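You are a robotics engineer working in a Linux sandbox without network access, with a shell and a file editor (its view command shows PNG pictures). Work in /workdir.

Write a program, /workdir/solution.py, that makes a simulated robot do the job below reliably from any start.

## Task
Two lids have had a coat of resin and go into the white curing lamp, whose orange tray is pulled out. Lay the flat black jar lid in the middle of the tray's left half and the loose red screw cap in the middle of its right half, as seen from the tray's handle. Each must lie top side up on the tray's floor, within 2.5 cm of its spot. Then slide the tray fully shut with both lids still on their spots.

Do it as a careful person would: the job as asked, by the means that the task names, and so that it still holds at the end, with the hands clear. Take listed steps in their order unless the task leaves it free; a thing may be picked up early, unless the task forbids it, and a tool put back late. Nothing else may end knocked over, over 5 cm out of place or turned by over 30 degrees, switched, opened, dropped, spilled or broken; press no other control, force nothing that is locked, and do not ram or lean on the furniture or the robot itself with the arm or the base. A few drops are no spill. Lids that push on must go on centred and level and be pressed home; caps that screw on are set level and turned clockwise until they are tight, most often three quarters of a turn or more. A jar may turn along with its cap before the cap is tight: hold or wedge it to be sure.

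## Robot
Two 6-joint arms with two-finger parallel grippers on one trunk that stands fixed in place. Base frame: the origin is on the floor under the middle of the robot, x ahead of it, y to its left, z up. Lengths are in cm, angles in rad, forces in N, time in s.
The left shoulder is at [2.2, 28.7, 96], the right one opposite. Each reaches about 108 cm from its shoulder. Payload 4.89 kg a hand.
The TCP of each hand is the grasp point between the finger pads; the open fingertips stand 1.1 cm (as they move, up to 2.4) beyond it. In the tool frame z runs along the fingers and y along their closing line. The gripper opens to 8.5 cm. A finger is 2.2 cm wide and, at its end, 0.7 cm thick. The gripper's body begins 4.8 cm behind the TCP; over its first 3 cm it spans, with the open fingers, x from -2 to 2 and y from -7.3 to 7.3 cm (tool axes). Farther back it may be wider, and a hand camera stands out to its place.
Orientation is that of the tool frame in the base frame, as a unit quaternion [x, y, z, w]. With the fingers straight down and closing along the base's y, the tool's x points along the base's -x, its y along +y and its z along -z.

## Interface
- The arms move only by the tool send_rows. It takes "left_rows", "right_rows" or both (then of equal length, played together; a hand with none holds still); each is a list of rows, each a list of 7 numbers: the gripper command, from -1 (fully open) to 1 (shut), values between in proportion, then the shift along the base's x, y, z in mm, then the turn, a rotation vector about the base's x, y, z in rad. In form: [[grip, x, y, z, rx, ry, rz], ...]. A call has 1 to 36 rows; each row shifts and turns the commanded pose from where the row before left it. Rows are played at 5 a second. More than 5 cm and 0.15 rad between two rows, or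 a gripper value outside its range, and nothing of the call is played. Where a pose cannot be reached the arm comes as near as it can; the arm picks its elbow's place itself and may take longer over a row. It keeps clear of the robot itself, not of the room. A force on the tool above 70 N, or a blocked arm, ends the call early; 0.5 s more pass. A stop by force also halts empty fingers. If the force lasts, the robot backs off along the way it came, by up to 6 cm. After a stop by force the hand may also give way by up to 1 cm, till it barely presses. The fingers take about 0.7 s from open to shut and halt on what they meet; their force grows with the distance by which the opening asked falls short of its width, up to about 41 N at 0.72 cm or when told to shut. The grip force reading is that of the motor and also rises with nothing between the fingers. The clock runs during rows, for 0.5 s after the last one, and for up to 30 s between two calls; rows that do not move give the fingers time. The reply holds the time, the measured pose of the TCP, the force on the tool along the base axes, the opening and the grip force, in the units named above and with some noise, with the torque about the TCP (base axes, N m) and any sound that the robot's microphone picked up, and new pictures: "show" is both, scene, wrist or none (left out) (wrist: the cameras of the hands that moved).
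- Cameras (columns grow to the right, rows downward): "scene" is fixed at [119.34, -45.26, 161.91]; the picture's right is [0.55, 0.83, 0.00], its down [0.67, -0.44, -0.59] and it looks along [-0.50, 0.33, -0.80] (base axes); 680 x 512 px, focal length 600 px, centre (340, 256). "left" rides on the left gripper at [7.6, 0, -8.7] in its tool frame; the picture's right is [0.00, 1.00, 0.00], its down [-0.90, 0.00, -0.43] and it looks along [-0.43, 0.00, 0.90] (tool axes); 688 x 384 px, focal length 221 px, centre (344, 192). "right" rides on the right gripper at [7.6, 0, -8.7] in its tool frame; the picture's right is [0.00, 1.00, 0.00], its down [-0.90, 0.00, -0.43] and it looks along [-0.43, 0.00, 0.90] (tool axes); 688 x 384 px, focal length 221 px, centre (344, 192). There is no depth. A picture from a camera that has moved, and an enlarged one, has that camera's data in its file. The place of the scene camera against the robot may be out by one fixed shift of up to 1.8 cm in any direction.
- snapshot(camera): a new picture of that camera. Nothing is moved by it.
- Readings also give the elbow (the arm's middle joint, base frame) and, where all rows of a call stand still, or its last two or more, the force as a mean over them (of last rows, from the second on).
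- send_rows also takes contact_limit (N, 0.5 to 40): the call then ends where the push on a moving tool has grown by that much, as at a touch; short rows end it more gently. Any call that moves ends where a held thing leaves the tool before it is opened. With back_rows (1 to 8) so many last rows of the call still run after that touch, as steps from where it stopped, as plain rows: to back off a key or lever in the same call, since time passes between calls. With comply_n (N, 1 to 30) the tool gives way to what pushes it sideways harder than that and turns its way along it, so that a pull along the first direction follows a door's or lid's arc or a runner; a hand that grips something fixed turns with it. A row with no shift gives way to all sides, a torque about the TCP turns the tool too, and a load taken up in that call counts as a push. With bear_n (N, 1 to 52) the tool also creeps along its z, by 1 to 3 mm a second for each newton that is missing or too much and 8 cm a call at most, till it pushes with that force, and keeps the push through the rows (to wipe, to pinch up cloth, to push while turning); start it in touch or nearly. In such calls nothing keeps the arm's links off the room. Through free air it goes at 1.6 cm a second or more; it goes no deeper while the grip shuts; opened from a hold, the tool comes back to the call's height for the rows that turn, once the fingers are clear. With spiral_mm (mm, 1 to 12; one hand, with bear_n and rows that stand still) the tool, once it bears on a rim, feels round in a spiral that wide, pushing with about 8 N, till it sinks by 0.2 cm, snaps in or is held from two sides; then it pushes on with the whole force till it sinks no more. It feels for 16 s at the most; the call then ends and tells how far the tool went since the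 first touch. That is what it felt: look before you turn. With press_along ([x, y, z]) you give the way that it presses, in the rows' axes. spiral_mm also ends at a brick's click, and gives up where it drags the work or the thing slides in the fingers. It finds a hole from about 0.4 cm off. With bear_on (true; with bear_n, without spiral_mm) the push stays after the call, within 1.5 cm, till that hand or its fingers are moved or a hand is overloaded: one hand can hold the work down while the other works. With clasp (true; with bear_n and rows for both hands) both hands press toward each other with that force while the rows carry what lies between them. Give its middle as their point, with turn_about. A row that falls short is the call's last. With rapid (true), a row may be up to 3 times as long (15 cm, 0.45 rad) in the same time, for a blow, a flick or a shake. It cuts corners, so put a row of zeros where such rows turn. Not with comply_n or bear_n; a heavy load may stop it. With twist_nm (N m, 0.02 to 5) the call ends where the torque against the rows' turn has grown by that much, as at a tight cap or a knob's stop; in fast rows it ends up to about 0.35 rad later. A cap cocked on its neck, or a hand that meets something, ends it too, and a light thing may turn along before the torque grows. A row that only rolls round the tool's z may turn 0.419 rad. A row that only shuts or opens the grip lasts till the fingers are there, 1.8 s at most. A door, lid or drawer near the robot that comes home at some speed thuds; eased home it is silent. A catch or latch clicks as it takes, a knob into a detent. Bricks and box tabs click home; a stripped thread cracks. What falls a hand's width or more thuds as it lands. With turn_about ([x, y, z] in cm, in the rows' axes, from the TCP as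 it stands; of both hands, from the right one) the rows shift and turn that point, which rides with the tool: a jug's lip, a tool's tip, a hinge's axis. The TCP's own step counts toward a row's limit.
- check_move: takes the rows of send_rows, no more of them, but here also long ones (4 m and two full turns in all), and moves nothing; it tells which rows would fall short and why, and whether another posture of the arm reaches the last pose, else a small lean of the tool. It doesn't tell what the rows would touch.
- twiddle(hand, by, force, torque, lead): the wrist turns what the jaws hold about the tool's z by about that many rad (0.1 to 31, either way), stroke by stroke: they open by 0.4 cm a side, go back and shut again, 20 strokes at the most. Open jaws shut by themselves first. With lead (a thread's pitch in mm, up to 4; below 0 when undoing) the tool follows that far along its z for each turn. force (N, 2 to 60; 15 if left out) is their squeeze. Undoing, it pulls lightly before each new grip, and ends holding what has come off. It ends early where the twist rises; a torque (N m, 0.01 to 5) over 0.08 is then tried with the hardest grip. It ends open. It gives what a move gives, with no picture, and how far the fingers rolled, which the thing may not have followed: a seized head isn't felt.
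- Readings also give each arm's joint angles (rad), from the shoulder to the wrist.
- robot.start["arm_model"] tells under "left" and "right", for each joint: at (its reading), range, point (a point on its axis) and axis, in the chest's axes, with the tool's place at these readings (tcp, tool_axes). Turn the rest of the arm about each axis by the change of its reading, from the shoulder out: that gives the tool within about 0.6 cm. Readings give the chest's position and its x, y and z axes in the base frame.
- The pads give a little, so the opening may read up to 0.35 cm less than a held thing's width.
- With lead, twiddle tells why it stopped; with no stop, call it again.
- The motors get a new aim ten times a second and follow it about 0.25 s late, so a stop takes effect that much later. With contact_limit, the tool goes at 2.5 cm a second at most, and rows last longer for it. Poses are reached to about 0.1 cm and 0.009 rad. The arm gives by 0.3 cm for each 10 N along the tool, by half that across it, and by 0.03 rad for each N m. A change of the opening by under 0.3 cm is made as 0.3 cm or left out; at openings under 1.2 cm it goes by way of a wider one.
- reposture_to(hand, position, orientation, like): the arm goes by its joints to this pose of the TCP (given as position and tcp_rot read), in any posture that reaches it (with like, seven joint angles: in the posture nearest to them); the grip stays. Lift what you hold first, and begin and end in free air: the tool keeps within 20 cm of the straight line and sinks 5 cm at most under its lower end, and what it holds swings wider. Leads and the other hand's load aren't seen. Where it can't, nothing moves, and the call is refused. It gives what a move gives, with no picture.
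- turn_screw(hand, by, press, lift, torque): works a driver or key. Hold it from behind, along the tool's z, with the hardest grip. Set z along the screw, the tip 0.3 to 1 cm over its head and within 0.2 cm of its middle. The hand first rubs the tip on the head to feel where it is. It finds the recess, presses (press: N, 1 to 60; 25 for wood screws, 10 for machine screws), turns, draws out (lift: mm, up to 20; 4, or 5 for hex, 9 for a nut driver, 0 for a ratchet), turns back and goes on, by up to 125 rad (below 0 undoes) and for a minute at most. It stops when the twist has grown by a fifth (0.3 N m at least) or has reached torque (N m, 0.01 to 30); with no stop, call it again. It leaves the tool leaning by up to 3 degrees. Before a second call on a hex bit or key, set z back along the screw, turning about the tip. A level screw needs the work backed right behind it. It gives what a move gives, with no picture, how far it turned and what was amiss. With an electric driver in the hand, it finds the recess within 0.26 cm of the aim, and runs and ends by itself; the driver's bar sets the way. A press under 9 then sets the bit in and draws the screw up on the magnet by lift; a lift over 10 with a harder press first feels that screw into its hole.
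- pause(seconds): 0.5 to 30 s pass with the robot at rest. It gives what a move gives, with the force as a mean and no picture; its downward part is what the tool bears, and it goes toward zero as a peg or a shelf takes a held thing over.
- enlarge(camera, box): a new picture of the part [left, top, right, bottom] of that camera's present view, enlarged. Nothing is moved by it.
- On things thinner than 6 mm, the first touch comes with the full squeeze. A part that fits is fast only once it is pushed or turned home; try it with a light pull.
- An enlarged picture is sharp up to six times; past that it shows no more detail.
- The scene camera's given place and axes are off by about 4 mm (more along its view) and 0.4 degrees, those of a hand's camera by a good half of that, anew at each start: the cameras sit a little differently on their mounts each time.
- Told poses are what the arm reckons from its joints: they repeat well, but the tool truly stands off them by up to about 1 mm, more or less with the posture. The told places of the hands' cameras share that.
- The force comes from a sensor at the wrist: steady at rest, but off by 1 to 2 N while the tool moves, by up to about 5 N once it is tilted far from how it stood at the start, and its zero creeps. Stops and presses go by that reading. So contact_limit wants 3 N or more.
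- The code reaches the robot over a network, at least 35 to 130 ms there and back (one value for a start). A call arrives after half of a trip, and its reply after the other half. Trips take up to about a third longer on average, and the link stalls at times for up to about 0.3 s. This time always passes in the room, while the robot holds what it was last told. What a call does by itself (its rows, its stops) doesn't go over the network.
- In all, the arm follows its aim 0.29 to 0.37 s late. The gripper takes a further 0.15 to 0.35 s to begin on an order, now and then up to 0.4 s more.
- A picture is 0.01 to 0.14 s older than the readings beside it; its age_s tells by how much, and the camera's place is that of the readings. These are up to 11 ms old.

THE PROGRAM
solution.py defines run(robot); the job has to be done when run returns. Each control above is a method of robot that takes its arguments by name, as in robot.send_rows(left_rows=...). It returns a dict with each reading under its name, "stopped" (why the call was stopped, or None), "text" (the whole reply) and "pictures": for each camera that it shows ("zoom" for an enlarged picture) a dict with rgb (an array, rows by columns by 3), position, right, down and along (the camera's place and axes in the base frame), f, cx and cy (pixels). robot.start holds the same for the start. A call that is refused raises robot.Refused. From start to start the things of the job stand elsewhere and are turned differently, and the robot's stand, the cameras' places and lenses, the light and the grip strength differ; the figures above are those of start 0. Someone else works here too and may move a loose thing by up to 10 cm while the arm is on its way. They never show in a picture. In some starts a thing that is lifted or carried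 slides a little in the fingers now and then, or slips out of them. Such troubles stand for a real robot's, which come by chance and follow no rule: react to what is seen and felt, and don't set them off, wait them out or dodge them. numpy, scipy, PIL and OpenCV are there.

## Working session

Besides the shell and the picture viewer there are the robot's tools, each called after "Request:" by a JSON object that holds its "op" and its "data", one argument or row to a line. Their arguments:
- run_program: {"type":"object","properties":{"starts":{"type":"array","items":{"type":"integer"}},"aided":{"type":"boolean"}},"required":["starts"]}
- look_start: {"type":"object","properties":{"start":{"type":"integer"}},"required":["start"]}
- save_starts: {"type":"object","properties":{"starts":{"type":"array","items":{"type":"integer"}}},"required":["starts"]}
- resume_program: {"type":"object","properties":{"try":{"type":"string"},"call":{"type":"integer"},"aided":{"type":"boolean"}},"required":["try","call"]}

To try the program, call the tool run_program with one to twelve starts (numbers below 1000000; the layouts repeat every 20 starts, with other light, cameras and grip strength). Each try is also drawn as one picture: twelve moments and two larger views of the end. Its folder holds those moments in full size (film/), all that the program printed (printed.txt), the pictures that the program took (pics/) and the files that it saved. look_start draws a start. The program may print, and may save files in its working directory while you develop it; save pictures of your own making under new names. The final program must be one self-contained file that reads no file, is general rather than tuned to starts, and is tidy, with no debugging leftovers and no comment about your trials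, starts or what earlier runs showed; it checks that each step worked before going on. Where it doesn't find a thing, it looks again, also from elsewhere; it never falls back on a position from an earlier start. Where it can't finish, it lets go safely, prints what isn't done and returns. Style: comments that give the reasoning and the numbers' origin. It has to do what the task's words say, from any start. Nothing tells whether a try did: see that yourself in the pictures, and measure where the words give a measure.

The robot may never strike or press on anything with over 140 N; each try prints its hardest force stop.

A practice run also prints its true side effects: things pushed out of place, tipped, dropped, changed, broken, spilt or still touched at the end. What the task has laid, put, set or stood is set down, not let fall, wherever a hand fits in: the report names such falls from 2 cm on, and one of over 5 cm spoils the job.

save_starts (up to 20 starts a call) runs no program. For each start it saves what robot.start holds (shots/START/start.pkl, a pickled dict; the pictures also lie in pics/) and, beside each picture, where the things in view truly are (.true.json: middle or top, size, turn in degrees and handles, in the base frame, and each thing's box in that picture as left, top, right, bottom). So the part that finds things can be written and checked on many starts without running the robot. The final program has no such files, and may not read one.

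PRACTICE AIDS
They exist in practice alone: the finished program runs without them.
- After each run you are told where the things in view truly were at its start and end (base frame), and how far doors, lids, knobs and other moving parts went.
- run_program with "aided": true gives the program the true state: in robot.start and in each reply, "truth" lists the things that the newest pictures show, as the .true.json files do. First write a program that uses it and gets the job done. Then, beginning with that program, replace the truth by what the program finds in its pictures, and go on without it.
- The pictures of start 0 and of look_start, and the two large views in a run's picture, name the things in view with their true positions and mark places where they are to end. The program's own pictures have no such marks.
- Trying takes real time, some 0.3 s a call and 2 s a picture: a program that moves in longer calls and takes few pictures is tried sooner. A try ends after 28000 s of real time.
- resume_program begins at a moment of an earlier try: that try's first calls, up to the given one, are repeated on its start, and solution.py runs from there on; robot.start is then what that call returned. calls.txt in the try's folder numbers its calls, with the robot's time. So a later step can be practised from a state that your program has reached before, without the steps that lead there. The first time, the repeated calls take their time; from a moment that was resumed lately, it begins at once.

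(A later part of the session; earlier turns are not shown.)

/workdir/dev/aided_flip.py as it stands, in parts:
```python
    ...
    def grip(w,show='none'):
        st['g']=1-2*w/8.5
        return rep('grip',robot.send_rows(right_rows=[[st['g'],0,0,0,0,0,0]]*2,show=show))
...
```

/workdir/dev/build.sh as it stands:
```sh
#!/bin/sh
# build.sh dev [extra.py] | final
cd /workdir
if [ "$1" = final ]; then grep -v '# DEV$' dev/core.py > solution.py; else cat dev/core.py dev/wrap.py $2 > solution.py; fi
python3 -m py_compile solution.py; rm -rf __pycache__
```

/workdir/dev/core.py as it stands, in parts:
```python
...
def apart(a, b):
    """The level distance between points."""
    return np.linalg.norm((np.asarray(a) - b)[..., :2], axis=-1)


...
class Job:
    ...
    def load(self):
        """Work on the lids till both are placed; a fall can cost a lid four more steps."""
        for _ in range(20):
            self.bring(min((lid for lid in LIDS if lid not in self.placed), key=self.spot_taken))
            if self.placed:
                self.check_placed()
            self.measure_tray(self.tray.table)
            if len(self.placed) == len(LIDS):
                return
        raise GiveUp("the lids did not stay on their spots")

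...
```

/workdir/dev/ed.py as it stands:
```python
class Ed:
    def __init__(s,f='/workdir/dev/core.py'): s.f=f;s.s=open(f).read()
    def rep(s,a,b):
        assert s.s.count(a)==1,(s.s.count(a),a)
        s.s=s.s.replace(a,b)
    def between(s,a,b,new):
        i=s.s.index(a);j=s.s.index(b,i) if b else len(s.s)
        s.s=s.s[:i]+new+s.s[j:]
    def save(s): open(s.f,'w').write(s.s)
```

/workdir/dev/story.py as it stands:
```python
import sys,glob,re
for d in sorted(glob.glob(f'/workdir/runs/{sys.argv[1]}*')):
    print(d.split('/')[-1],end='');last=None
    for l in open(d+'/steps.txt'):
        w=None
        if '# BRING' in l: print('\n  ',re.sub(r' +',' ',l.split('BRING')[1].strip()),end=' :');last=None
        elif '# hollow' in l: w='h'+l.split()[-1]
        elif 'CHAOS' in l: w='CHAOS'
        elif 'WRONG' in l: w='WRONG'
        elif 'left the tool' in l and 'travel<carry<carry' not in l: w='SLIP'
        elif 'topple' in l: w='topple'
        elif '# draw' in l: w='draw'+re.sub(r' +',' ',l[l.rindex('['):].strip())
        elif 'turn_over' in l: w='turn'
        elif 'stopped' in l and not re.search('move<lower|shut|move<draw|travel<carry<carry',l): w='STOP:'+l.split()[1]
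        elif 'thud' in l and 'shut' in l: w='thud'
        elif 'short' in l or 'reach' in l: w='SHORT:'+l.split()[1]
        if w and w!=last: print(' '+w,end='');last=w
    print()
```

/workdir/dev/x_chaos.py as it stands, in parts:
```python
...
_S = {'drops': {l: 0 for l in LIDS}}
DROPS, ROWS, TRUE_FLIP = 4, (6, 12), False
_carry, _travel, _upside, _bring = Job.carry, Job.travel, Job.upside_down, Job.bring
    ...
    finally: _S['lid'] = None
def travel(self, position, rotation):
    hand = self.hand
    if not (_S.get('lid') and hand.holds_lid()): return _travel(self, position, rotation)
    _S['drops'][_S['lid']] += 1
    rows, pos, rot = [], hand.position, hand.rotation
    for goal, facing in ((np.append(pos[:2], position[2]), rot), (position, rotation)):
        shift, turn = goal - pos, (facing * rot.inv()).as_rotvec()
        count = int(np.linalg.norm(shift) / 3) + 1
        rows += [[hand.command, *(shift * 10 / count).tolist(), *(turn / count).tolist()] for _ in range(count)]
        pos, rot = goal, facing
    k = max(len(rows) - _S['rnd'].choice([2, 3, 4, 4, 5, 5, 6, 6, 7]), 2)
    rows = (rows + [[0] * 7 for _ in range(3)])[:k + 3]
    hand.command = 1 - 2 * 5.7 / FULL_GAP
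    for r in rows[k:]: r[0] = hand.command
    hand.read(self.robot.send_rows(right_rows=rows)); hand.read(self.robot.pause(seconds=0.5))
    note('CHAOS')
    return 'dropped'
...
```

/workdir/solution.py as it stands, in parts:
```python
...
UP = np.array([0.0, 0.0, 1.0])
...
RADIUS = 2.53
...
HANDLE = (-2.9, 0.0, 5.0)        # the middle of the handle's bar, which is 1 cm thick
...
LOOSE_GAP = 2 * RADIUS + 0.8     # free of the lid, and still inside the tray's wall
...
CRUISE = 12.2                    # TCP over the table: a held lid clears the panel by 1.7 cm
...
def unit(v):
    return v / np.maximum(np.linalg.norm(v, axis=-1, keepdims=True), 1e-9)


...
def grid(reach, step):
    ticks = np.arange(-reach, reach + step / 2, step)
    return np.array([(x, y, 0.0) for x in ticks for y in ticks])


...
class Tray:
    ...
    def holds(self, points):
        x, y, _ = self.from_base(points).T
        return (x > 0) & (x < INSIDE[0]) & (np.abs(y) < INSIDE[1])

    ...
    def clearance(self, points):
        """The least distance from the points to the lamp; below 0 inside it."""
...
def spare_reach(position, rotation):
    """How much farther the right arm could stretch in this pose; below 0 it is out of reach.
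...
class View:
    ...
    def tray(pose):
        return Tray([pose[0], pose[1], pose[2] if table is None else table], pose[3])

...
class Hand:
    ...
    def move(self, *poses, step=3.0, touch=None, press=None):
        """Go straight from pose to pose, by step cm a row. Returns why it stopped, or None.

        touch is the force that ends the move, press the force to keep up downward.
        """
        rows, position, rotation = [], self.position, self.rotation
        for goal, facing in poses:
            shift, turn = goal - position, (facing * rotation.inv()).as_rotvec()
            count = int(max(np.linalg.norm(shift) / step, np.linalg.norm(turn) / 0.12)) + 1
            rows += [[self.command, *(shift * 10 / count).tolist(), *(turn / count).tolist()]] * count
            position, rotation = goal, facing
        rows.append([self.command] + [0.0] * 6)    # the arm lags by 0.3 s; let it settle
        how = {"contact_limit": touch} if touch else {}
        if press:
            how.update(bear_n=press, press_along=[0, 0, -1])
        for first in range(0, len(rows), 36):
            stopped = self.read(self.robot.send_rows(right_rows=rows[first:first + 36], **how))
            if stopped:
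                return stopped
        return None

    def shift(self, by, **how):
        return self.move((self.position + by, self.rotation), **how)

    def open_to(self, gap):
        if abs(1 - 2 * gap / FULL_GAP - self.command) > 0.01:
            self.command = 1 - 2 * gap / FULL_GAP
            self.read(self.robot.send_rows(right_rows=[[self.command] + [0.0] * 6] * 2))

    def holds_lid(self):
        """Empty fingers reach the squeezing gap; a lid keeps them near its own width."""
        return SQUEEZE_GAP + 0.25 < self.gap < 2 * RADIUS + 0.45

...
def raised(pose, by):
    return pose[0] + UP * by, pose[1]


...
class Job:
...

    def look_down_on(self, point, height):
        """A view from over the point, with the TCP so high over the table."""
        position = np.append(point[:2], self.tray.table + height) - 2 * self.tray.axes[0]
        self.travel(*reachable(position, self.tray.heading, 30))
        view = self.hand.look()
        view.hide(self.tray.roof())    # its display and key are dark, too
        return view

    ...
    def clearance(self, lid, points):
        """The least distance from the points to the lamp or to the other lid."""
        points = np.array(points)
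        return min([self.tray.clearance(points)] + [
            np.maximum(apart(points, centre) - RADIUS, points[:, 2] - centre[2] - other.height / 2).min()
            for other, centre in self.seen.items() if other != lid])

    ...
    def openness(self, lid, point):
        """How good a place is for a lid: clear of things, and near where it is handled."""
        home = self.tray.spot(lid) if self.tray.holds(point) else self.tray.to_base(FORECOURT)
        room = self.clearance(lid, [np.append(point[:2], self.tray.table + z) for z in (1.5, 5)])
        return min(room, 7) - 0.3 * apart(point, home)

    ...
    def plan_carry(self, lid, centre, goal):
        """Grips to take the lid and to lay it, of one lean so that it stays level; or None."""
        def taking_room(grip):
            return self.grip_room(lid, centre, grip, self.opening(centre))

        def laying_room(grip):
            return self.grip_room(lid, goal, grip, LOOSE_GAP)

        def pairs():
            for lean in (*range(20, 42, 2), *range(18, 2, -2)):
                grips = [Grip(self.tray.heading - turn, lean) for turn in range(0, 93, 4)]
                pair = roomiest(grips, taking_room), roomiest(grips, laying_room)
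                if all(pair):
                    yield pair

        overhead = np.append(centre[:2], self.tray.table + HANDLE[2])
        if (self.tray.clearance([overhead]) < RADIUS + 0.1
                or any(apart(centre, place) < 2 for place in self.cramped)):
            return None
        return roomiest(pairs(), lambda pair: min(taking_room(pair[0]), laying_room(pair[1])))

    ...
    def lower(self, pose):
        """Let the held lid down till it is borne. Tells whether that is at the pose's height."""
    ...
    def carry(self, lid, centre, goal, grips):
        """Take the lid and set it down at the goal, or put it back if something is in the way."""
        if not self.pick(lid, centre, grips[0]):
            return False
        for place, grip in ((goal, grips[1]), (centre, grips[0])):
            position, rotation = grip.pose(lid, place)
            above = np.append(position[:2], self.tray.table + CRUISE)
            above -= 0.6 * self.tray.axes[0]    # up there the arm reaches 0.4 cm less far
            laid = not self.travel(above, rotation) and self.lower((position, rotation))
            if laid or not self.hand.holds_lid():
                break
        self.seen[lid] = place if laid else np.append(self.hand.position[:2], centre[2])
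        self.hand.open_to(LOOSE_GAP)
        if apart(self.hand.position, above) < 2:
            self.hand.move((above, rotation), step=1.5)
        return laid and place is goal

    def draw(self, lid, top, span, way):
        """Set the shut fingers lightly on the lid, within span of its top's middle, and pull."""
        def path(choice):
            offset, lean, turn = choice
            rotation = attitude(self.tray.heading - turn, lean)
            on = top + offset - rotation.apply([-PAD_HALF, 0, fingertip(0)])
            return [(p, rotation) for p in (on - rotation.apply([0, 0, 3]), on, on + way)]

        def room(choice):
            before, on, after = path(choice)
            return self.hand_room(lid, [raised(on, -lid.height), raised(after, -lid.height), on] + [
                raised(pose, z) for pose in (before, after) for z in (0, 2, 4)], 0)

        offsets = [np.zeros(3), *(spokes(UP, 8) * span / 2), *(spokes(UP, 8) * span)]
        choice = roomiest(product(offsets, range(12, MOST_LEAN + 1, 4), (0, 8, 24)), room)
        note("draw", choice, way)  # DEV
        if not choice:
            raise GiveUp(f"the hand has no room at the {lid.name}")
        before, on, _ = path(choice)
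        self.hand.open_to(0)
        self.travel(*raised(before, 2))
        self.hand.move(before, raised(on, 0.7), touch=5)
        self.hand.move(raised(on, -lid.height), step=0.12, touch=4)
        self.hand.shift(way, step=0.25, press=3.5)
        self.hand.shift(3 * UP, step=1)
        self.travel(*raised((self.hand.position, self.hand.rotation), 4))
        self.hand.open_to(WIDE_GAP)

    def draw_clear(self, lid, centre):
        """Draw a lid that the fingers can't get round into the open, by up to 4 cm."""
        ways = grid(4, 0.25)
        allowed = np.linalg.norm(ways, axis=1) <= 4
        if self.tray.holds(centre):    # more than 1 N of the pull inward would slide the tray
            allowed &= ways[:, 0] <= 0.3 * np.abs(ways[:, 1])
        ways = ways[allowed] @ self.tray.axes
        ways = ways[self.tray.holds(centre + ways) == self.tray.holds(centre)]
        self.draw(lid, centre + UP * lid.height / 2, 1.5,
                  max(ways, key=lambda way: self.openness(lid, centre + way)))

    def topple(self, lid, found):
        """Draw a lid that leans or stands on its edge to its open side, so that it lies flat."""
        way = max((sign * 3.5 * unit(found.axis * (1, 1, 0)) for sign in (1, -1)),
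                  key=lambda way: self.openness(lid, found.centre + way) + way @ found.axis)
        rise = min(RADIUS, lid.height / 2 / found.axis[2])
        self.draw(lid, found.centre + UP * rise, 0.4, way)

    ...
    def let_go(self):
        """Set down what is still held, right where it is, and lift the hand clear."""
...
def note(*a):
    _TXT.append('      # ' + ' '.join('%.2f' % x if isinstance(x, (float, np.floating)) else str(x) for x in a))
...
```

```bash
cd /workdir; cat > /tmp/e.py <<'EOF'
import sys; sys.path.insert(0,'/workdir/dev')
from ed import Ed
e=Ed()
e.rep('''            if stopped:
                return stopped
        return None
''','''            if stopped:
                return stopped
        if np.linalg.norm(self.position - position) > 0.8 and not press: note("fell short")  # DEV
        return "it fell short" if np.linalg.norm(self.position - position) > 0.8 else None
''')
e.between('''    def travel(self, position, rotation):''','''    def look_down_on''','''    def overhead(self, position, rotation):
        """The pose at cruising height over this one, drawn back where the reach ends up there."""
        above = np.append(position[:2], max(position[2], self.tray.table + CRUISE))
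        return above - (np.clip(0.7 - spare_reach(above, rotation), 0, 1), 0, 0), rotation

    def travel(self, position, rotation):
        """Go up to cruising height, across, and down to the pose. Returns why it stopped."""
        return self.hand.move(self.overhead(self.hand.position, self.hand.rotation),
                              self.overhead(position, rotation), (position, rotation))

''')
e.between('''        for place, grip in ((goal, grips[1]), (centre, grips[0])):''','''        return laid and place is goal''','''        for place, grip in ((goal, grips[1]), (centre, grips[0])):
            pose = grip.pose(lid, place)
            above = self.overhead(*pose)
            laid = not self.travel(*above) and self.lower(pose)
            if laid or not self.hand.holds_lid():
                break
        else:
            self.let_go()
        self.seen[lid] = place if laid else np.append(self.hand.position[:2], centre[2])
        self.hand.open_to(LOOSE_GAP)
        self.hand.move(self.overhead(self.hand.position, self.hand.rotation), step=1.5)
''')
e.rep('''        overhead = np.append(centre[:2], self.tray.table + HANDLE[2])
        if (self.tray.clearance([overhead]) < RADIUS + 0.1''','''        lifted = np.append(centre[:2], self.tray.table + HANDLE[2])
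        if (self.tray.clearance([lifted]) < RADIUS + 0.1''')
e.rep('''        self.travel(*raised(before, 2))
        self.hand.move(before, raised(on, 0.7), touch=5)
        self.hand.move(raised(on, -lid.height), step=0.12, touch=4)
        self.hand.shift(way, step=0.25, press=3.5)
''','''        if self.travel(*raised(before, 2)):
            return
        self.hand.move(before, raised(on, 0.7), touch=5)
        if self.hand.move(raised(on, -lid.height), step=0.12, touch=4):
            self.hand.shift(way, step=0.25, press=3.5)
''')
e.between('''        """Draw a lid that the fingers can't get round into the open''','''    def topple''','''        """Draw a lid that the fingers can't get round into the open, by 2 to 4 cm."""
        ways = grid(4, 0.25)
        allowed = np.abs(np.linalg.norm(ways, axis=1) - 3) <= 1
        if self.tray.holds(centre):    # more than 1 N of the pull inward would slide the tray
            allowed &= ways[:, 0] <= 0.3 * np.abs(ways[:, 1])
        ways = ways[allowed] @ self.tray.axes
        ways = ways[self.tray.holds(centre + ways) == self.tray.holds(centre)]
        way = max(ways, key=lambda way: self.openness(lid, centre + way))
        flex = 0.8 * unit(way)         # the fingers give this much before the lid follows
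        self.draw(lid, centre + UP * lid.height / 2, 1.5, way + flex)

''')
e.save()
EOF
python3 /tmp/e.py; dev/build.sh dev dev/x_chaos.py; sed -i 's/for _ in range(20):/for _ in range(30):/; s/choice(\[2, 3, 4, 4, 5, 5, 6, 6, 7\])/choice([2, 3, 3, 4, 4, 4, 5])/; s/DROPS, ROWS, TRUE_FLIP = 4/DROPS, ROWS, TRUE_FLIP = 3/' solution.py; grep -n 'DROPS, \|choice(\[' solution.py
```

```text
867:DROPS, ROWS, TRUE_FLIP = 3, (6, 12), False
884:    k = max(len(rows) - _S['rnd'].choice([2, 3, 3, 4, 4, 4, 5]), 2)
```

Request:
{"op": "run_program", "data": {
  "starts": [60],
  "aided": true
}}

```text
start 60: the program ran to its end; ended at 783 s after 418 calls; force stops 0; side effects: none; picture: runs/013_start60/film.png
truly, at the start (base frame, cm): jar lid middle [82.0, -10.0, 78.7], turned -90.0 degrees; curing lamp tray top [105.9, -17.0, 79.3], turned -90.0 degrees; resin canister cap middle [85.0, -24.0, 79.0], turned -90.0 degrees; curing lamp drawer middle [103.2, -17.0, 80.8], slid to 12.5 (shut 0.0, open 12.5); spray bottle middle [45.0, 13.0, 91.5], turned -70.0 degrees; sanding block middle [73.0, -30.0, 79.5], turned -10.0 degrees; wax tin middle [57.0, -2.0, 79.2], turned -90.0 degrees; dosing cup middle [49.0, 30.0, 82.1], turned -90.0 degrees; resin coaster middle [73.0, -3.0, 78.4], turned -50.0 degrees; cotton cloth middle [41.2, -24.2, 78.1], its own corners [[28.1, -12.5, 78.1], [29.3, -36.4, 78.1], [53.5, -35.4, 78.1], [52.3, -11.5, 78.1]], 100% lying open; felt polishing pad middle [59.0, -14.0, 80.2], turned -90.0 degrees; coaster mould middle [91.0, 25.0, 79.1], turned -90.0 degrees; resin coaster middle [72.0, -16.0, 78.4], turned -10.0 degrees; sponge middle [35.0, 28.0, 79.6]; stirring stick middle [37.0, -1.0, 78.1], turned -87.0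 degrees; stirring stick middle [33.5, -1.0, 78.1], turned -91.0 degrees
truly, at the end (base frame, cm): jar lid middle [119.5, -12.5, 80.2], turned -55.0 degrees; resin canister cap middle [118.9, -20.8, 80.5], turned 59.0 degrees; curing lamp drawer middle [115.7, -17.0, 80.8], slid to -0.0 (shut 0.0, open 12.5); start key middle [116.0, -21.5, 87.5], slid to -0.0 (shut 0.0, open 0.2); curing lamp middle [120.0, -17.0, 82.7], turned -90.0 degrees; spirit level middle [108.0, -1.8, 80.0], turned -2.0 degrees; latex glove middle [61.9, 57.8, 84.6]; resin coaster middle [72.0, -16.0, 78.4], turned -10.0 degrees; latex glove middle [61.0, 60.6, 85.3]; sanding block middle [73.0, -30.0, 79.5], turned -10.0 degrees; spray bottle trigger middle [43.7, 16.4, 100.5], turned to -0.0 degrees (shut 0.0, open 20.0); glove box middle [62.3, 56.9, 81.3], turned -84.0 degrees; resin coaster middle [73.0, -3.0, 78.4], turned -50.0 degrees; dosing cup middle [49.0, 30.0, 82.1], turned -90.0 degrees; coaster mould middle [104.0, 24.0, 79.1], turned -90.0 degrees; spray bottle middle [45.0, 13.0, 91.5], turned -70.0 degrees
truly, parts that move: curing lamp drawer slides from 0 (shut) to 125 (open) mm: 125 at the start, -0 to 125 on the way, -0 at the end; start key slides from 0 (shut) to 2 (open) mm: -0 at the start, -0 to -0 on the way, -0 at the end; spray bottle trigger turns from 0 (shut) to 20 (open) degrees: -0 at the start, -0 to -0 on the way, -0 at the end
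Done: both lids lie on their spots and the tray is shut.
```

```bash
cd /workdir; python3 dev/story.py 013; grep -B3 -A3 'fell short' runs/013_start60/steps.txt | cut -c1-220 | head -40
```

```text
013_start60
   bla [-16.9 6.9 0.7] 0 12.50 : h0.03 CHAOS
   bla [6.8 4.4 2.2] 180 12.50 : h0.84 draw[ 0.33 -3.55 0. ]
   bla [7.1 1. 2.2] 180 12.31 : h0.82 turn
   bla [-17. 6. 0.7] 0 12.30 : h0.04 CHAOS
   bla [5.6 4.2 2.2] 180 12.30 : h0.85 turn
   bla [-17. 5.9 0.7] 0 12.26 : h0.03 CHAOS
   bla [-4.9 12.6 2.5] 61 12.26 : draw[3.46 0.49 0. ] topple
   bla [-4.3 12.8 2.3] 45 12.26 : h0.03 h0.05
   red [-14.2 -7.1 1. ] 0 12.26 : h0.02 CHAOS h0.02
   red [ 9.1 -5. 2.5] 180 12.26 : h0.68 draw[-2.61 2.27 0. ] h0.04
   red [ 7.3 -3.5 2.5] 180 12.50 : h0.52 turn h0.05
   red [-13. -0.1 1. ] 0 12.50 : h0.03 CHAOS h0.04
   red [-12.2 -3.9 1. ] 180 12.49 : h0.44 turn h0.06
   red [-13. 0. 1.] 0 12.49 : h0.02 CHAOS h0.02
   red [-9.8 -4. 1. ] 180 12.49 : h0.41 turn h0.03
   red [-13. 0. 1.] 0 12.49 : h0.02 h0.01 h-0.08
```

```bash
cd /workdir; awk '/BRING bla \[-4.9/{c++} c>=1' runs/013_start60/steps.txt | cut -c1-210 | head -90
```

```text
      # BRING bla [-4.9 12.6  2.5] 61 12.26
264.0 move<travel<travel [101.09, -12.74, 90.17] gap 5.95 F[-1.1, 1.6, -1.6] [([94.2, -4.3, 80.5], 61), ([85.0, -24.0, 79.0], 0), 12.26] 
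   pic40 look<look_down_on<search [([94.2, -4.3, 80.5], 61), ([85.0, -24.0, 79.0], 0), 12.26]
      # find black jar lid [24.62 26.46  0.75] 0.54 
267.2 move<travel<travel [81.06, -16.87, 101.96] gap 5.95 F[-0.8, 0.8, -1.4] [([94.2, -4.3, 80.5], 61), ([85.0, -24.0, 79.0], 0), 12.26] 
   pic41 look<look_down_on<search [([94.2, -4.3, 80.5], 61), ([85.0, -24.0, 79.0], 0), 12.26]
      # find black jar lid [-4.25 13.71  0.75] 0.60 
270.2 move<travel<travel [102.13, -16.86, 102.05] gap 5.95 F[-1.0, 1.4, -1.5] [([94.2, -4.3, 80.5], 61), ([85.0, -24.0, 79.0], 0), 12.26] 
   pic42 look<look_down_on<search [([94.2, -4.3, 80.5], 61), ([85.0, -24.0, 79.0], 0), 12.26]
      # find black jar lid [ 9.89 26.38  0.75] 0.54 
273.1 move<travel<travel [93.15, -34.89, 101.99] gap 5.95 F[-1.0, 1.1, -0.6] [([94.2, -4.3, 80.5], 61), ([85.0, -24.0, 79.0], 0), 12.26] 
   pic43 look<look_down_on<search [([94.2, -4.3, 80.5], 61), ([85.0, -24.0, 79.0], 0), 12.26]
      # find black jar lid [15.78 -8.07  0.75] 0.40 
276.9 move<travel<travel [93.05, -2.84, 101.97] gap 5.95 F[-0.4, 1.0, -1.1] [([94.2, -4.3, 80.5], 61), ([85.0, -24.0, 79.0], 0), 12.26] 
   pic44 look<look_down_on<search [([94.2, -4.3, 80.5], 61), ([85.0, -24.0, 79.0], 0), 12.26]
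      # find black jar lid [11.54 26.8   0.75] 0.48 
280.7 move<travel<travel [67.09, -22.97, 102.02] gap 5.95 F[-1.4, 1.7, -1.4] [([94.2, -4.3, 80.5], 61), ([85.0, -24.0, 79.0], 0), 12.26] 
   pic45 look<look_down_on<search [([94.2, -4.3, 80.5], 61), ([85.0, -24.0, 79.0], 0), 12.26]
      # find black jar lid [-3.58 13.96  0.75] 0.89 
284.6 move<travel<travel [93.5, -2.96, 90.24] gap 5.95 F[-1.0, 1.6, -1.3] [([94.2, -4.3, 80.5], 61), ([85.0, -24.0, 79.0], 0), 12.26] 
   pic46 look<look_down_on<search [([94.2, -4.3, 80.5], 61), ([85.0, -24.0, 79.0], 0), 12.26]
      # find black jar lid [18.09  4.84  0.75] 0.48 
287.2 move<travel<travel [101.11, -12.7, 90.15] gap 5.95 F[-0.5, 1.1, -2.2] [([94.2, -4.3, 80.5], 61), ([85.0, -24.0, 79.0], 0), 12.26] 
   pic47 look<look_down_on<search [([94.2, -4.3, 80.5], 61), ([85.0, -24.0, 79.0], 0), 12.26]
      # find black jar lid [13.51 -8.31  2.6 ] 0.66 [-0.11 -0.89  0.45]
294.2 move<travel<travel [81.11, -16.95, 102.04] gap 5.95 F[-1.3, 1.3, -2.5] [([94.2, -4.3, 80.5], 61), ([85.0, -24.0, 79.0], 0), 12.26] 
   pic48 look<look_down_on<search [([94.2, -4.3, 80.5], 61), ([85.0, -24.0, 79.0], 0), 12.26]
      # find black jar lid [ 9.33 25.12  2.56] 0.73 [-0.6  -0.8   0.05]
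301.0 move<travel<travel [102.09, -16.84, 102.02] gap 5.95 F[-0.3, 1.0, -1.7] [([94.2, -4.3, 80.5], 61), ([85.0, -24.0, 79.0], 0), 12.26] 
   pic49 look<look_down_on<search [([94.2, -4.3, 80.5], 61), ([85.0, -24.0, 79.0], 0), 12.26]
      # find black jar lid [13.53 23.57  2.6 ] 0.69 [0.11 0.89 0.45]
307.6 move<travel<travel [93.25, -34.86, 102.01] gap 5.95 F[-0.8, 1.3, -0.9] [([94.2, -4.3, 80.5], 61), ([85.0, -24.0, 79.0], 0), 12.26] 
   pic50 look<look_down_on<search [([94.2, -4.3, 80.5], 61), ([85.0, -24.0, 79.0], 0), 12.26]
      # find black jar lid [15.88 -9.42  2.56] 0.77 [0.12 0.99 0.05]
314.6 move<travel<travel [105.95, -26.2, 90.15] gap 5.95 F[-1.1, 0.4, -1.2] [([94.2, -4.3, 80.5], 61), ([85.0, -24.0, 79.0], 0), 12.26] 
   pic51 look<look_down_on<search [([94.2, -4.3, 80.5], 61), ([85.0, -24.0, 79.0], 0), 12.26]
      # find black jar lid [ 2.39 -6.32  4.  ] 0.64 [-0.89 -0.13  0.45]
321.1 move<travel<travel [93.1, -2.9, 102.07] gap 5.95 F[-1.2, 0.7, -1.5] [([94.2, -4.3, 80.5], 61), ([85.0, -24.0, 79.0], 0), 12.26] 
   pic52 look<look_down_on<search [([94.2, -4.3, 80.5], 61), ([85.0, -24.0, 79.0], 0), 12.26]
      # find black jar lid [-3.85 13.15  2.56] 0.80 [0.99 0.14 0.05]
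329.1 move<travel<travel [93.22, -3.78, 90.22] gap 5.95 F[-0.9, 1.6, -0.9] [([94.2, -4.3, 80.5], 61), ([85.0, -24.0, 79.0], 0), 12.26] 
   pic53 look<look_down_on<search [([94.2, -4.3, 80.5], 61), ([85.0, -24.0, 79.0], 0), 12.26]
      # find black jar lid [-3.75 12.95  2.56] 0.80 [0.99 0.14 0.05]
      # find red screw cap [0.31 2.24 2.45] 0.00 
      # draw (array([0., 0., 0.]), 28, 0) [3.46 0.49 0.  ]
336.4 open_to<draw<topple [93.21, -3.77, 90.22] gap 0.0 F[-0.9, 1.8, -0.9] [([94.2, -4.3, 80.5], 61), ([85.0, -24.0, 79.0], 0), 12.26] 
338.0 move<travel<travel [93.76, -3.94, 90.29] gap 0.0 F[-1.6, 0.9, -1.0] [([94.2, -4.3, 80.5], 61), ([85.0, -24.0, 79.0], 0), 12.26] 
340.7 move<draw<topple [95.08, -3.92, 86.49] gap 0.0 F[-1.7, 0.9, -1.3] [([94.2, -4.3, 80.5], 61), ([85.0, -24.0, 79.0], 0), 12.26] 
343.9 move<draw<topple [95.09, -3.85, 85.43] gap 0.0 F[-0.8, 0.7, 0.7] [([94.2, -4.3, 80.5], 61), ([85.0, -24.0, 79.0], 0), 12.26] ['stopped in row 13 (right hand): the force on the tool changed by as much as']
347.7 move<shift<draw [98.59, -3.27, 83.89] gap 0.0 F[-2.7, 1.2, 3.1] [([94.8, -4.0, 80.3], 45), ([85.0, -24.0, 79.0], 0), 12.26] 
349.4 move<shift<draw [98.61, -3.27, 86.55] gap 0.0 F[-0.4, 0.8, -1.0] [([94.8, -4.0, 80.3], 45), ([85.0, -24.0, 79.0], 0), 12.26] 
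351.2 move<travel<travel [98.62, -3.37, 90.57] gap 0.0 F[-1.2, 0.4, -1.0] [([94.8, -4.0, 80.3], 45), ([85.0, -24.0, 79.0], 0), 12.26] 
353.2 open_to<draw<topple [98.61, -3.34, 90.57] gap 7.07 F[-1.6, 0.9, -1.3] [([94.8, -4.0, 80.3], 45), ([85.0, -24.0, 79.0], 0), 12.26] 
355.7 move<travel<travel [91.08, -16.87, 92.07] gap 7.07 F[-0.5, 2.2, -1.0] [([94.8, -4.0, 80.3], 45), ([85.0, -24.0, 79.0], 0), 12.26] 
   pic54 look<measure_tray<load [([94.8, -4.0, 80.3], 45), ([85.0, -24.0, 79.0], 0), 12.26]
      # tray [ 99.12 -16.83  78.01] 0.09
      # BRING bla [-4.3 12.8  2.3] 45 12.26
358.3 move<travel<travel [93.28, -3.91, 90.16] gap 7.07 F[-1.1, 0.2, -1.0] [([94.8, -4.0, 80.3], 45), ([85.0, -24.0, 79.0], 0), 12.26] 
   pic55 look<look_down_on<search [([94.8, -4.0, 80.3], 45), ([85.0, -24.0, 79.0], 0), 12.26]
      # find black jar lid [-4.19 13.08  0.75] 0.79 
      # find red screw cap [-1.    2.32  1.05] 0.01 
   pic56 look_closely<upside_down<upside_down [([94.8, -4.0, 80.3], 45), ([85.0, -24.0, 79.0], 0), 12.26]
      # hollow black jar lid 0.03
      # plan (Grip(heading=0.09135579321720749, lean=38), Grip(heading=0.09135579321720749, lean=38))
360.9 move<travel<travel [94.43, -3.79, 86.53] gap 7.07 F[-1.5, 1.2, -1.3] [([94.8, -4.0, 80.3], 45), ([85.0, -24.0, 79.0], 0), 12.26] 
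   pic57 look<still_at<pick [([94.8, -4.0, 80.3], 45), ([85.0, -24.0, 79.0], 0), 12.26]
      # find black jar lid [-4.29 13.08  0.75] 0.68 
364.4 move<pick<carry [94.35, -3.79, 80.54] gap 7.07 F[-1.3, 1.2, -1.3] [([94.8, -4.0, 80.3], 45), ([85.0, -24.0, 79.0], 0), 12.26] 
   pic58 look<still_at<pick [([94.8, -4.0, 80.3], 45), ([85.0, -24.0, 79.0], 0), 12.26]
      # find black jar lid [-4.14 13.18  0.75] 0.66 
366.4 open_to<close_on_lid<pick [94.34, -3.78, 80.56] gap 5.13 F[-1.4, 2.2, -1.1] [([94.6, -3.8, 80.3], 45), ([85.0, -24.0, 79.0], 0), 12.26] 
369.4 move<travel<travel [105.71, -12.94, 90.19] gap 5.13 F[-1.1, 1.2, -1.6] [([106.0, -13.0, 90.0], 45), ([85.0, -24.0, 79.0], 0), 12.26] 
373.3 move<lower<carry [105.9, -12.92, 82.78] gap 5.13 F[-1.1, 1.6, -0.5] [([106.2, -13.0, 82.5], 46), ([85.0, -24.0, 79.0], 0), 12.26] 
376.1 move<lower<carry [105.88, -12.87, 81.98] gap 5.13 F[-1.2, 1.1, -0.2] [([106.2, -13.0, 81.8], 45), ([85.0, -24.0, 79.0], 0), 12.26] ['stopped in row 11 (right hand): the force on the tool changed by as muc
378.5 open_to<carry<carry [105.88, -12.86, 81.98] gap 5.92 F[-0.7, 1.2, -0.9] [([107.2, -12.5, 80.2], 0), ([85.0, -24.0, 79.0], 0), 12.26] 
380.7 move<carry<carry [105.63, -12.9, 90.16] gap 5.92 F[-0.1, 1.4, -1.3] [([107.2, -12.5, 80.2], 0), ([85.0, -24.0, 79.0], 0), 12.26] 
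382.6 move<travel<travel [101.04, -16.82, 90.29] gap 5.92 F[-1.5, 0.7, -0.9] [([107.2, -12.5, 80.2], 0), ([85.0, -24.0, 79.0], 0), 12.26] 
   pic59 look<look_down_on<check_placed [([107.2, -12.5, 80.2], 0), ([85.0, -24.0, 79.0], 0), 12.26]
      # find black jar lid [8.   4.35 2.15] 0.93 
   pic60 look_closely<upside_down<upside_down [([107.2, -12.5, 80.2], 0), ([85.0, -24.0, 79.0], 0), 12.26]
      # hollow black jar lid 0.05
385.2 move<travel<travel [91.12, -16.85, 91.98] gap 5.92 F[0.2, 0.7, -1.0] [([107.2, -12.5, 80.2], 0), ([85.0, -24.0, 79.0], 0), 12.26] 
   pic61 look<measure_tray<load [([107.2, -12.5, 80.2], 0), ([85.0, -24.0, 79.0], 0), 12.26]
      # tray [ 99.15 -16.84  78.01] 0.21
      # BRING red [-14.2  -7.1   1. ] 0 12.26
387.6 move<travel<travel [83.01, -23.92, 90.21] gap 5.92 F[-1.1, 1.4, -0.3] [([107.2, -12.5, 80.2], 0), ([85.0, -24.0, 79.0], 0), 12.26] 
   pic62 look<look_down_on<search [([107.2, -12.5, 80.2], 0), ([85.0, -24.0, 79.0], 0), 12.26]
      # find red screw cap [-14.19  -7.06   1.05] 0.99 
      # find black jar lid [-0.2   3.79  0.75] 0.14 
   pic63 look_closely<upside_down<upside_down [([107.2, -12.5, 80.2], 0), ([85.0, -24.0, 79.0], 0), 12.26]
```

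```bash
cd /workdir; cat > /tmp/e.py <<'EOF'
import sys; sys.path.insert(0,'/workdir/dev')
from ed import Ed
e=Ed()
e.rep('''                    if height == CRUISE and apart(found.centre, point) < 2.5:
                        self.seen[lid] = found.centre
                        return found, view
''','''                    self.seen[lid] = found.centre
                    if height == CRUISE and apart(found.centre, point) < 2.5:
                        return found, view
''')
e.save()
EOF
python3 /tmp/e.py; dev/build.sh dev
```

```text
(no output)
```

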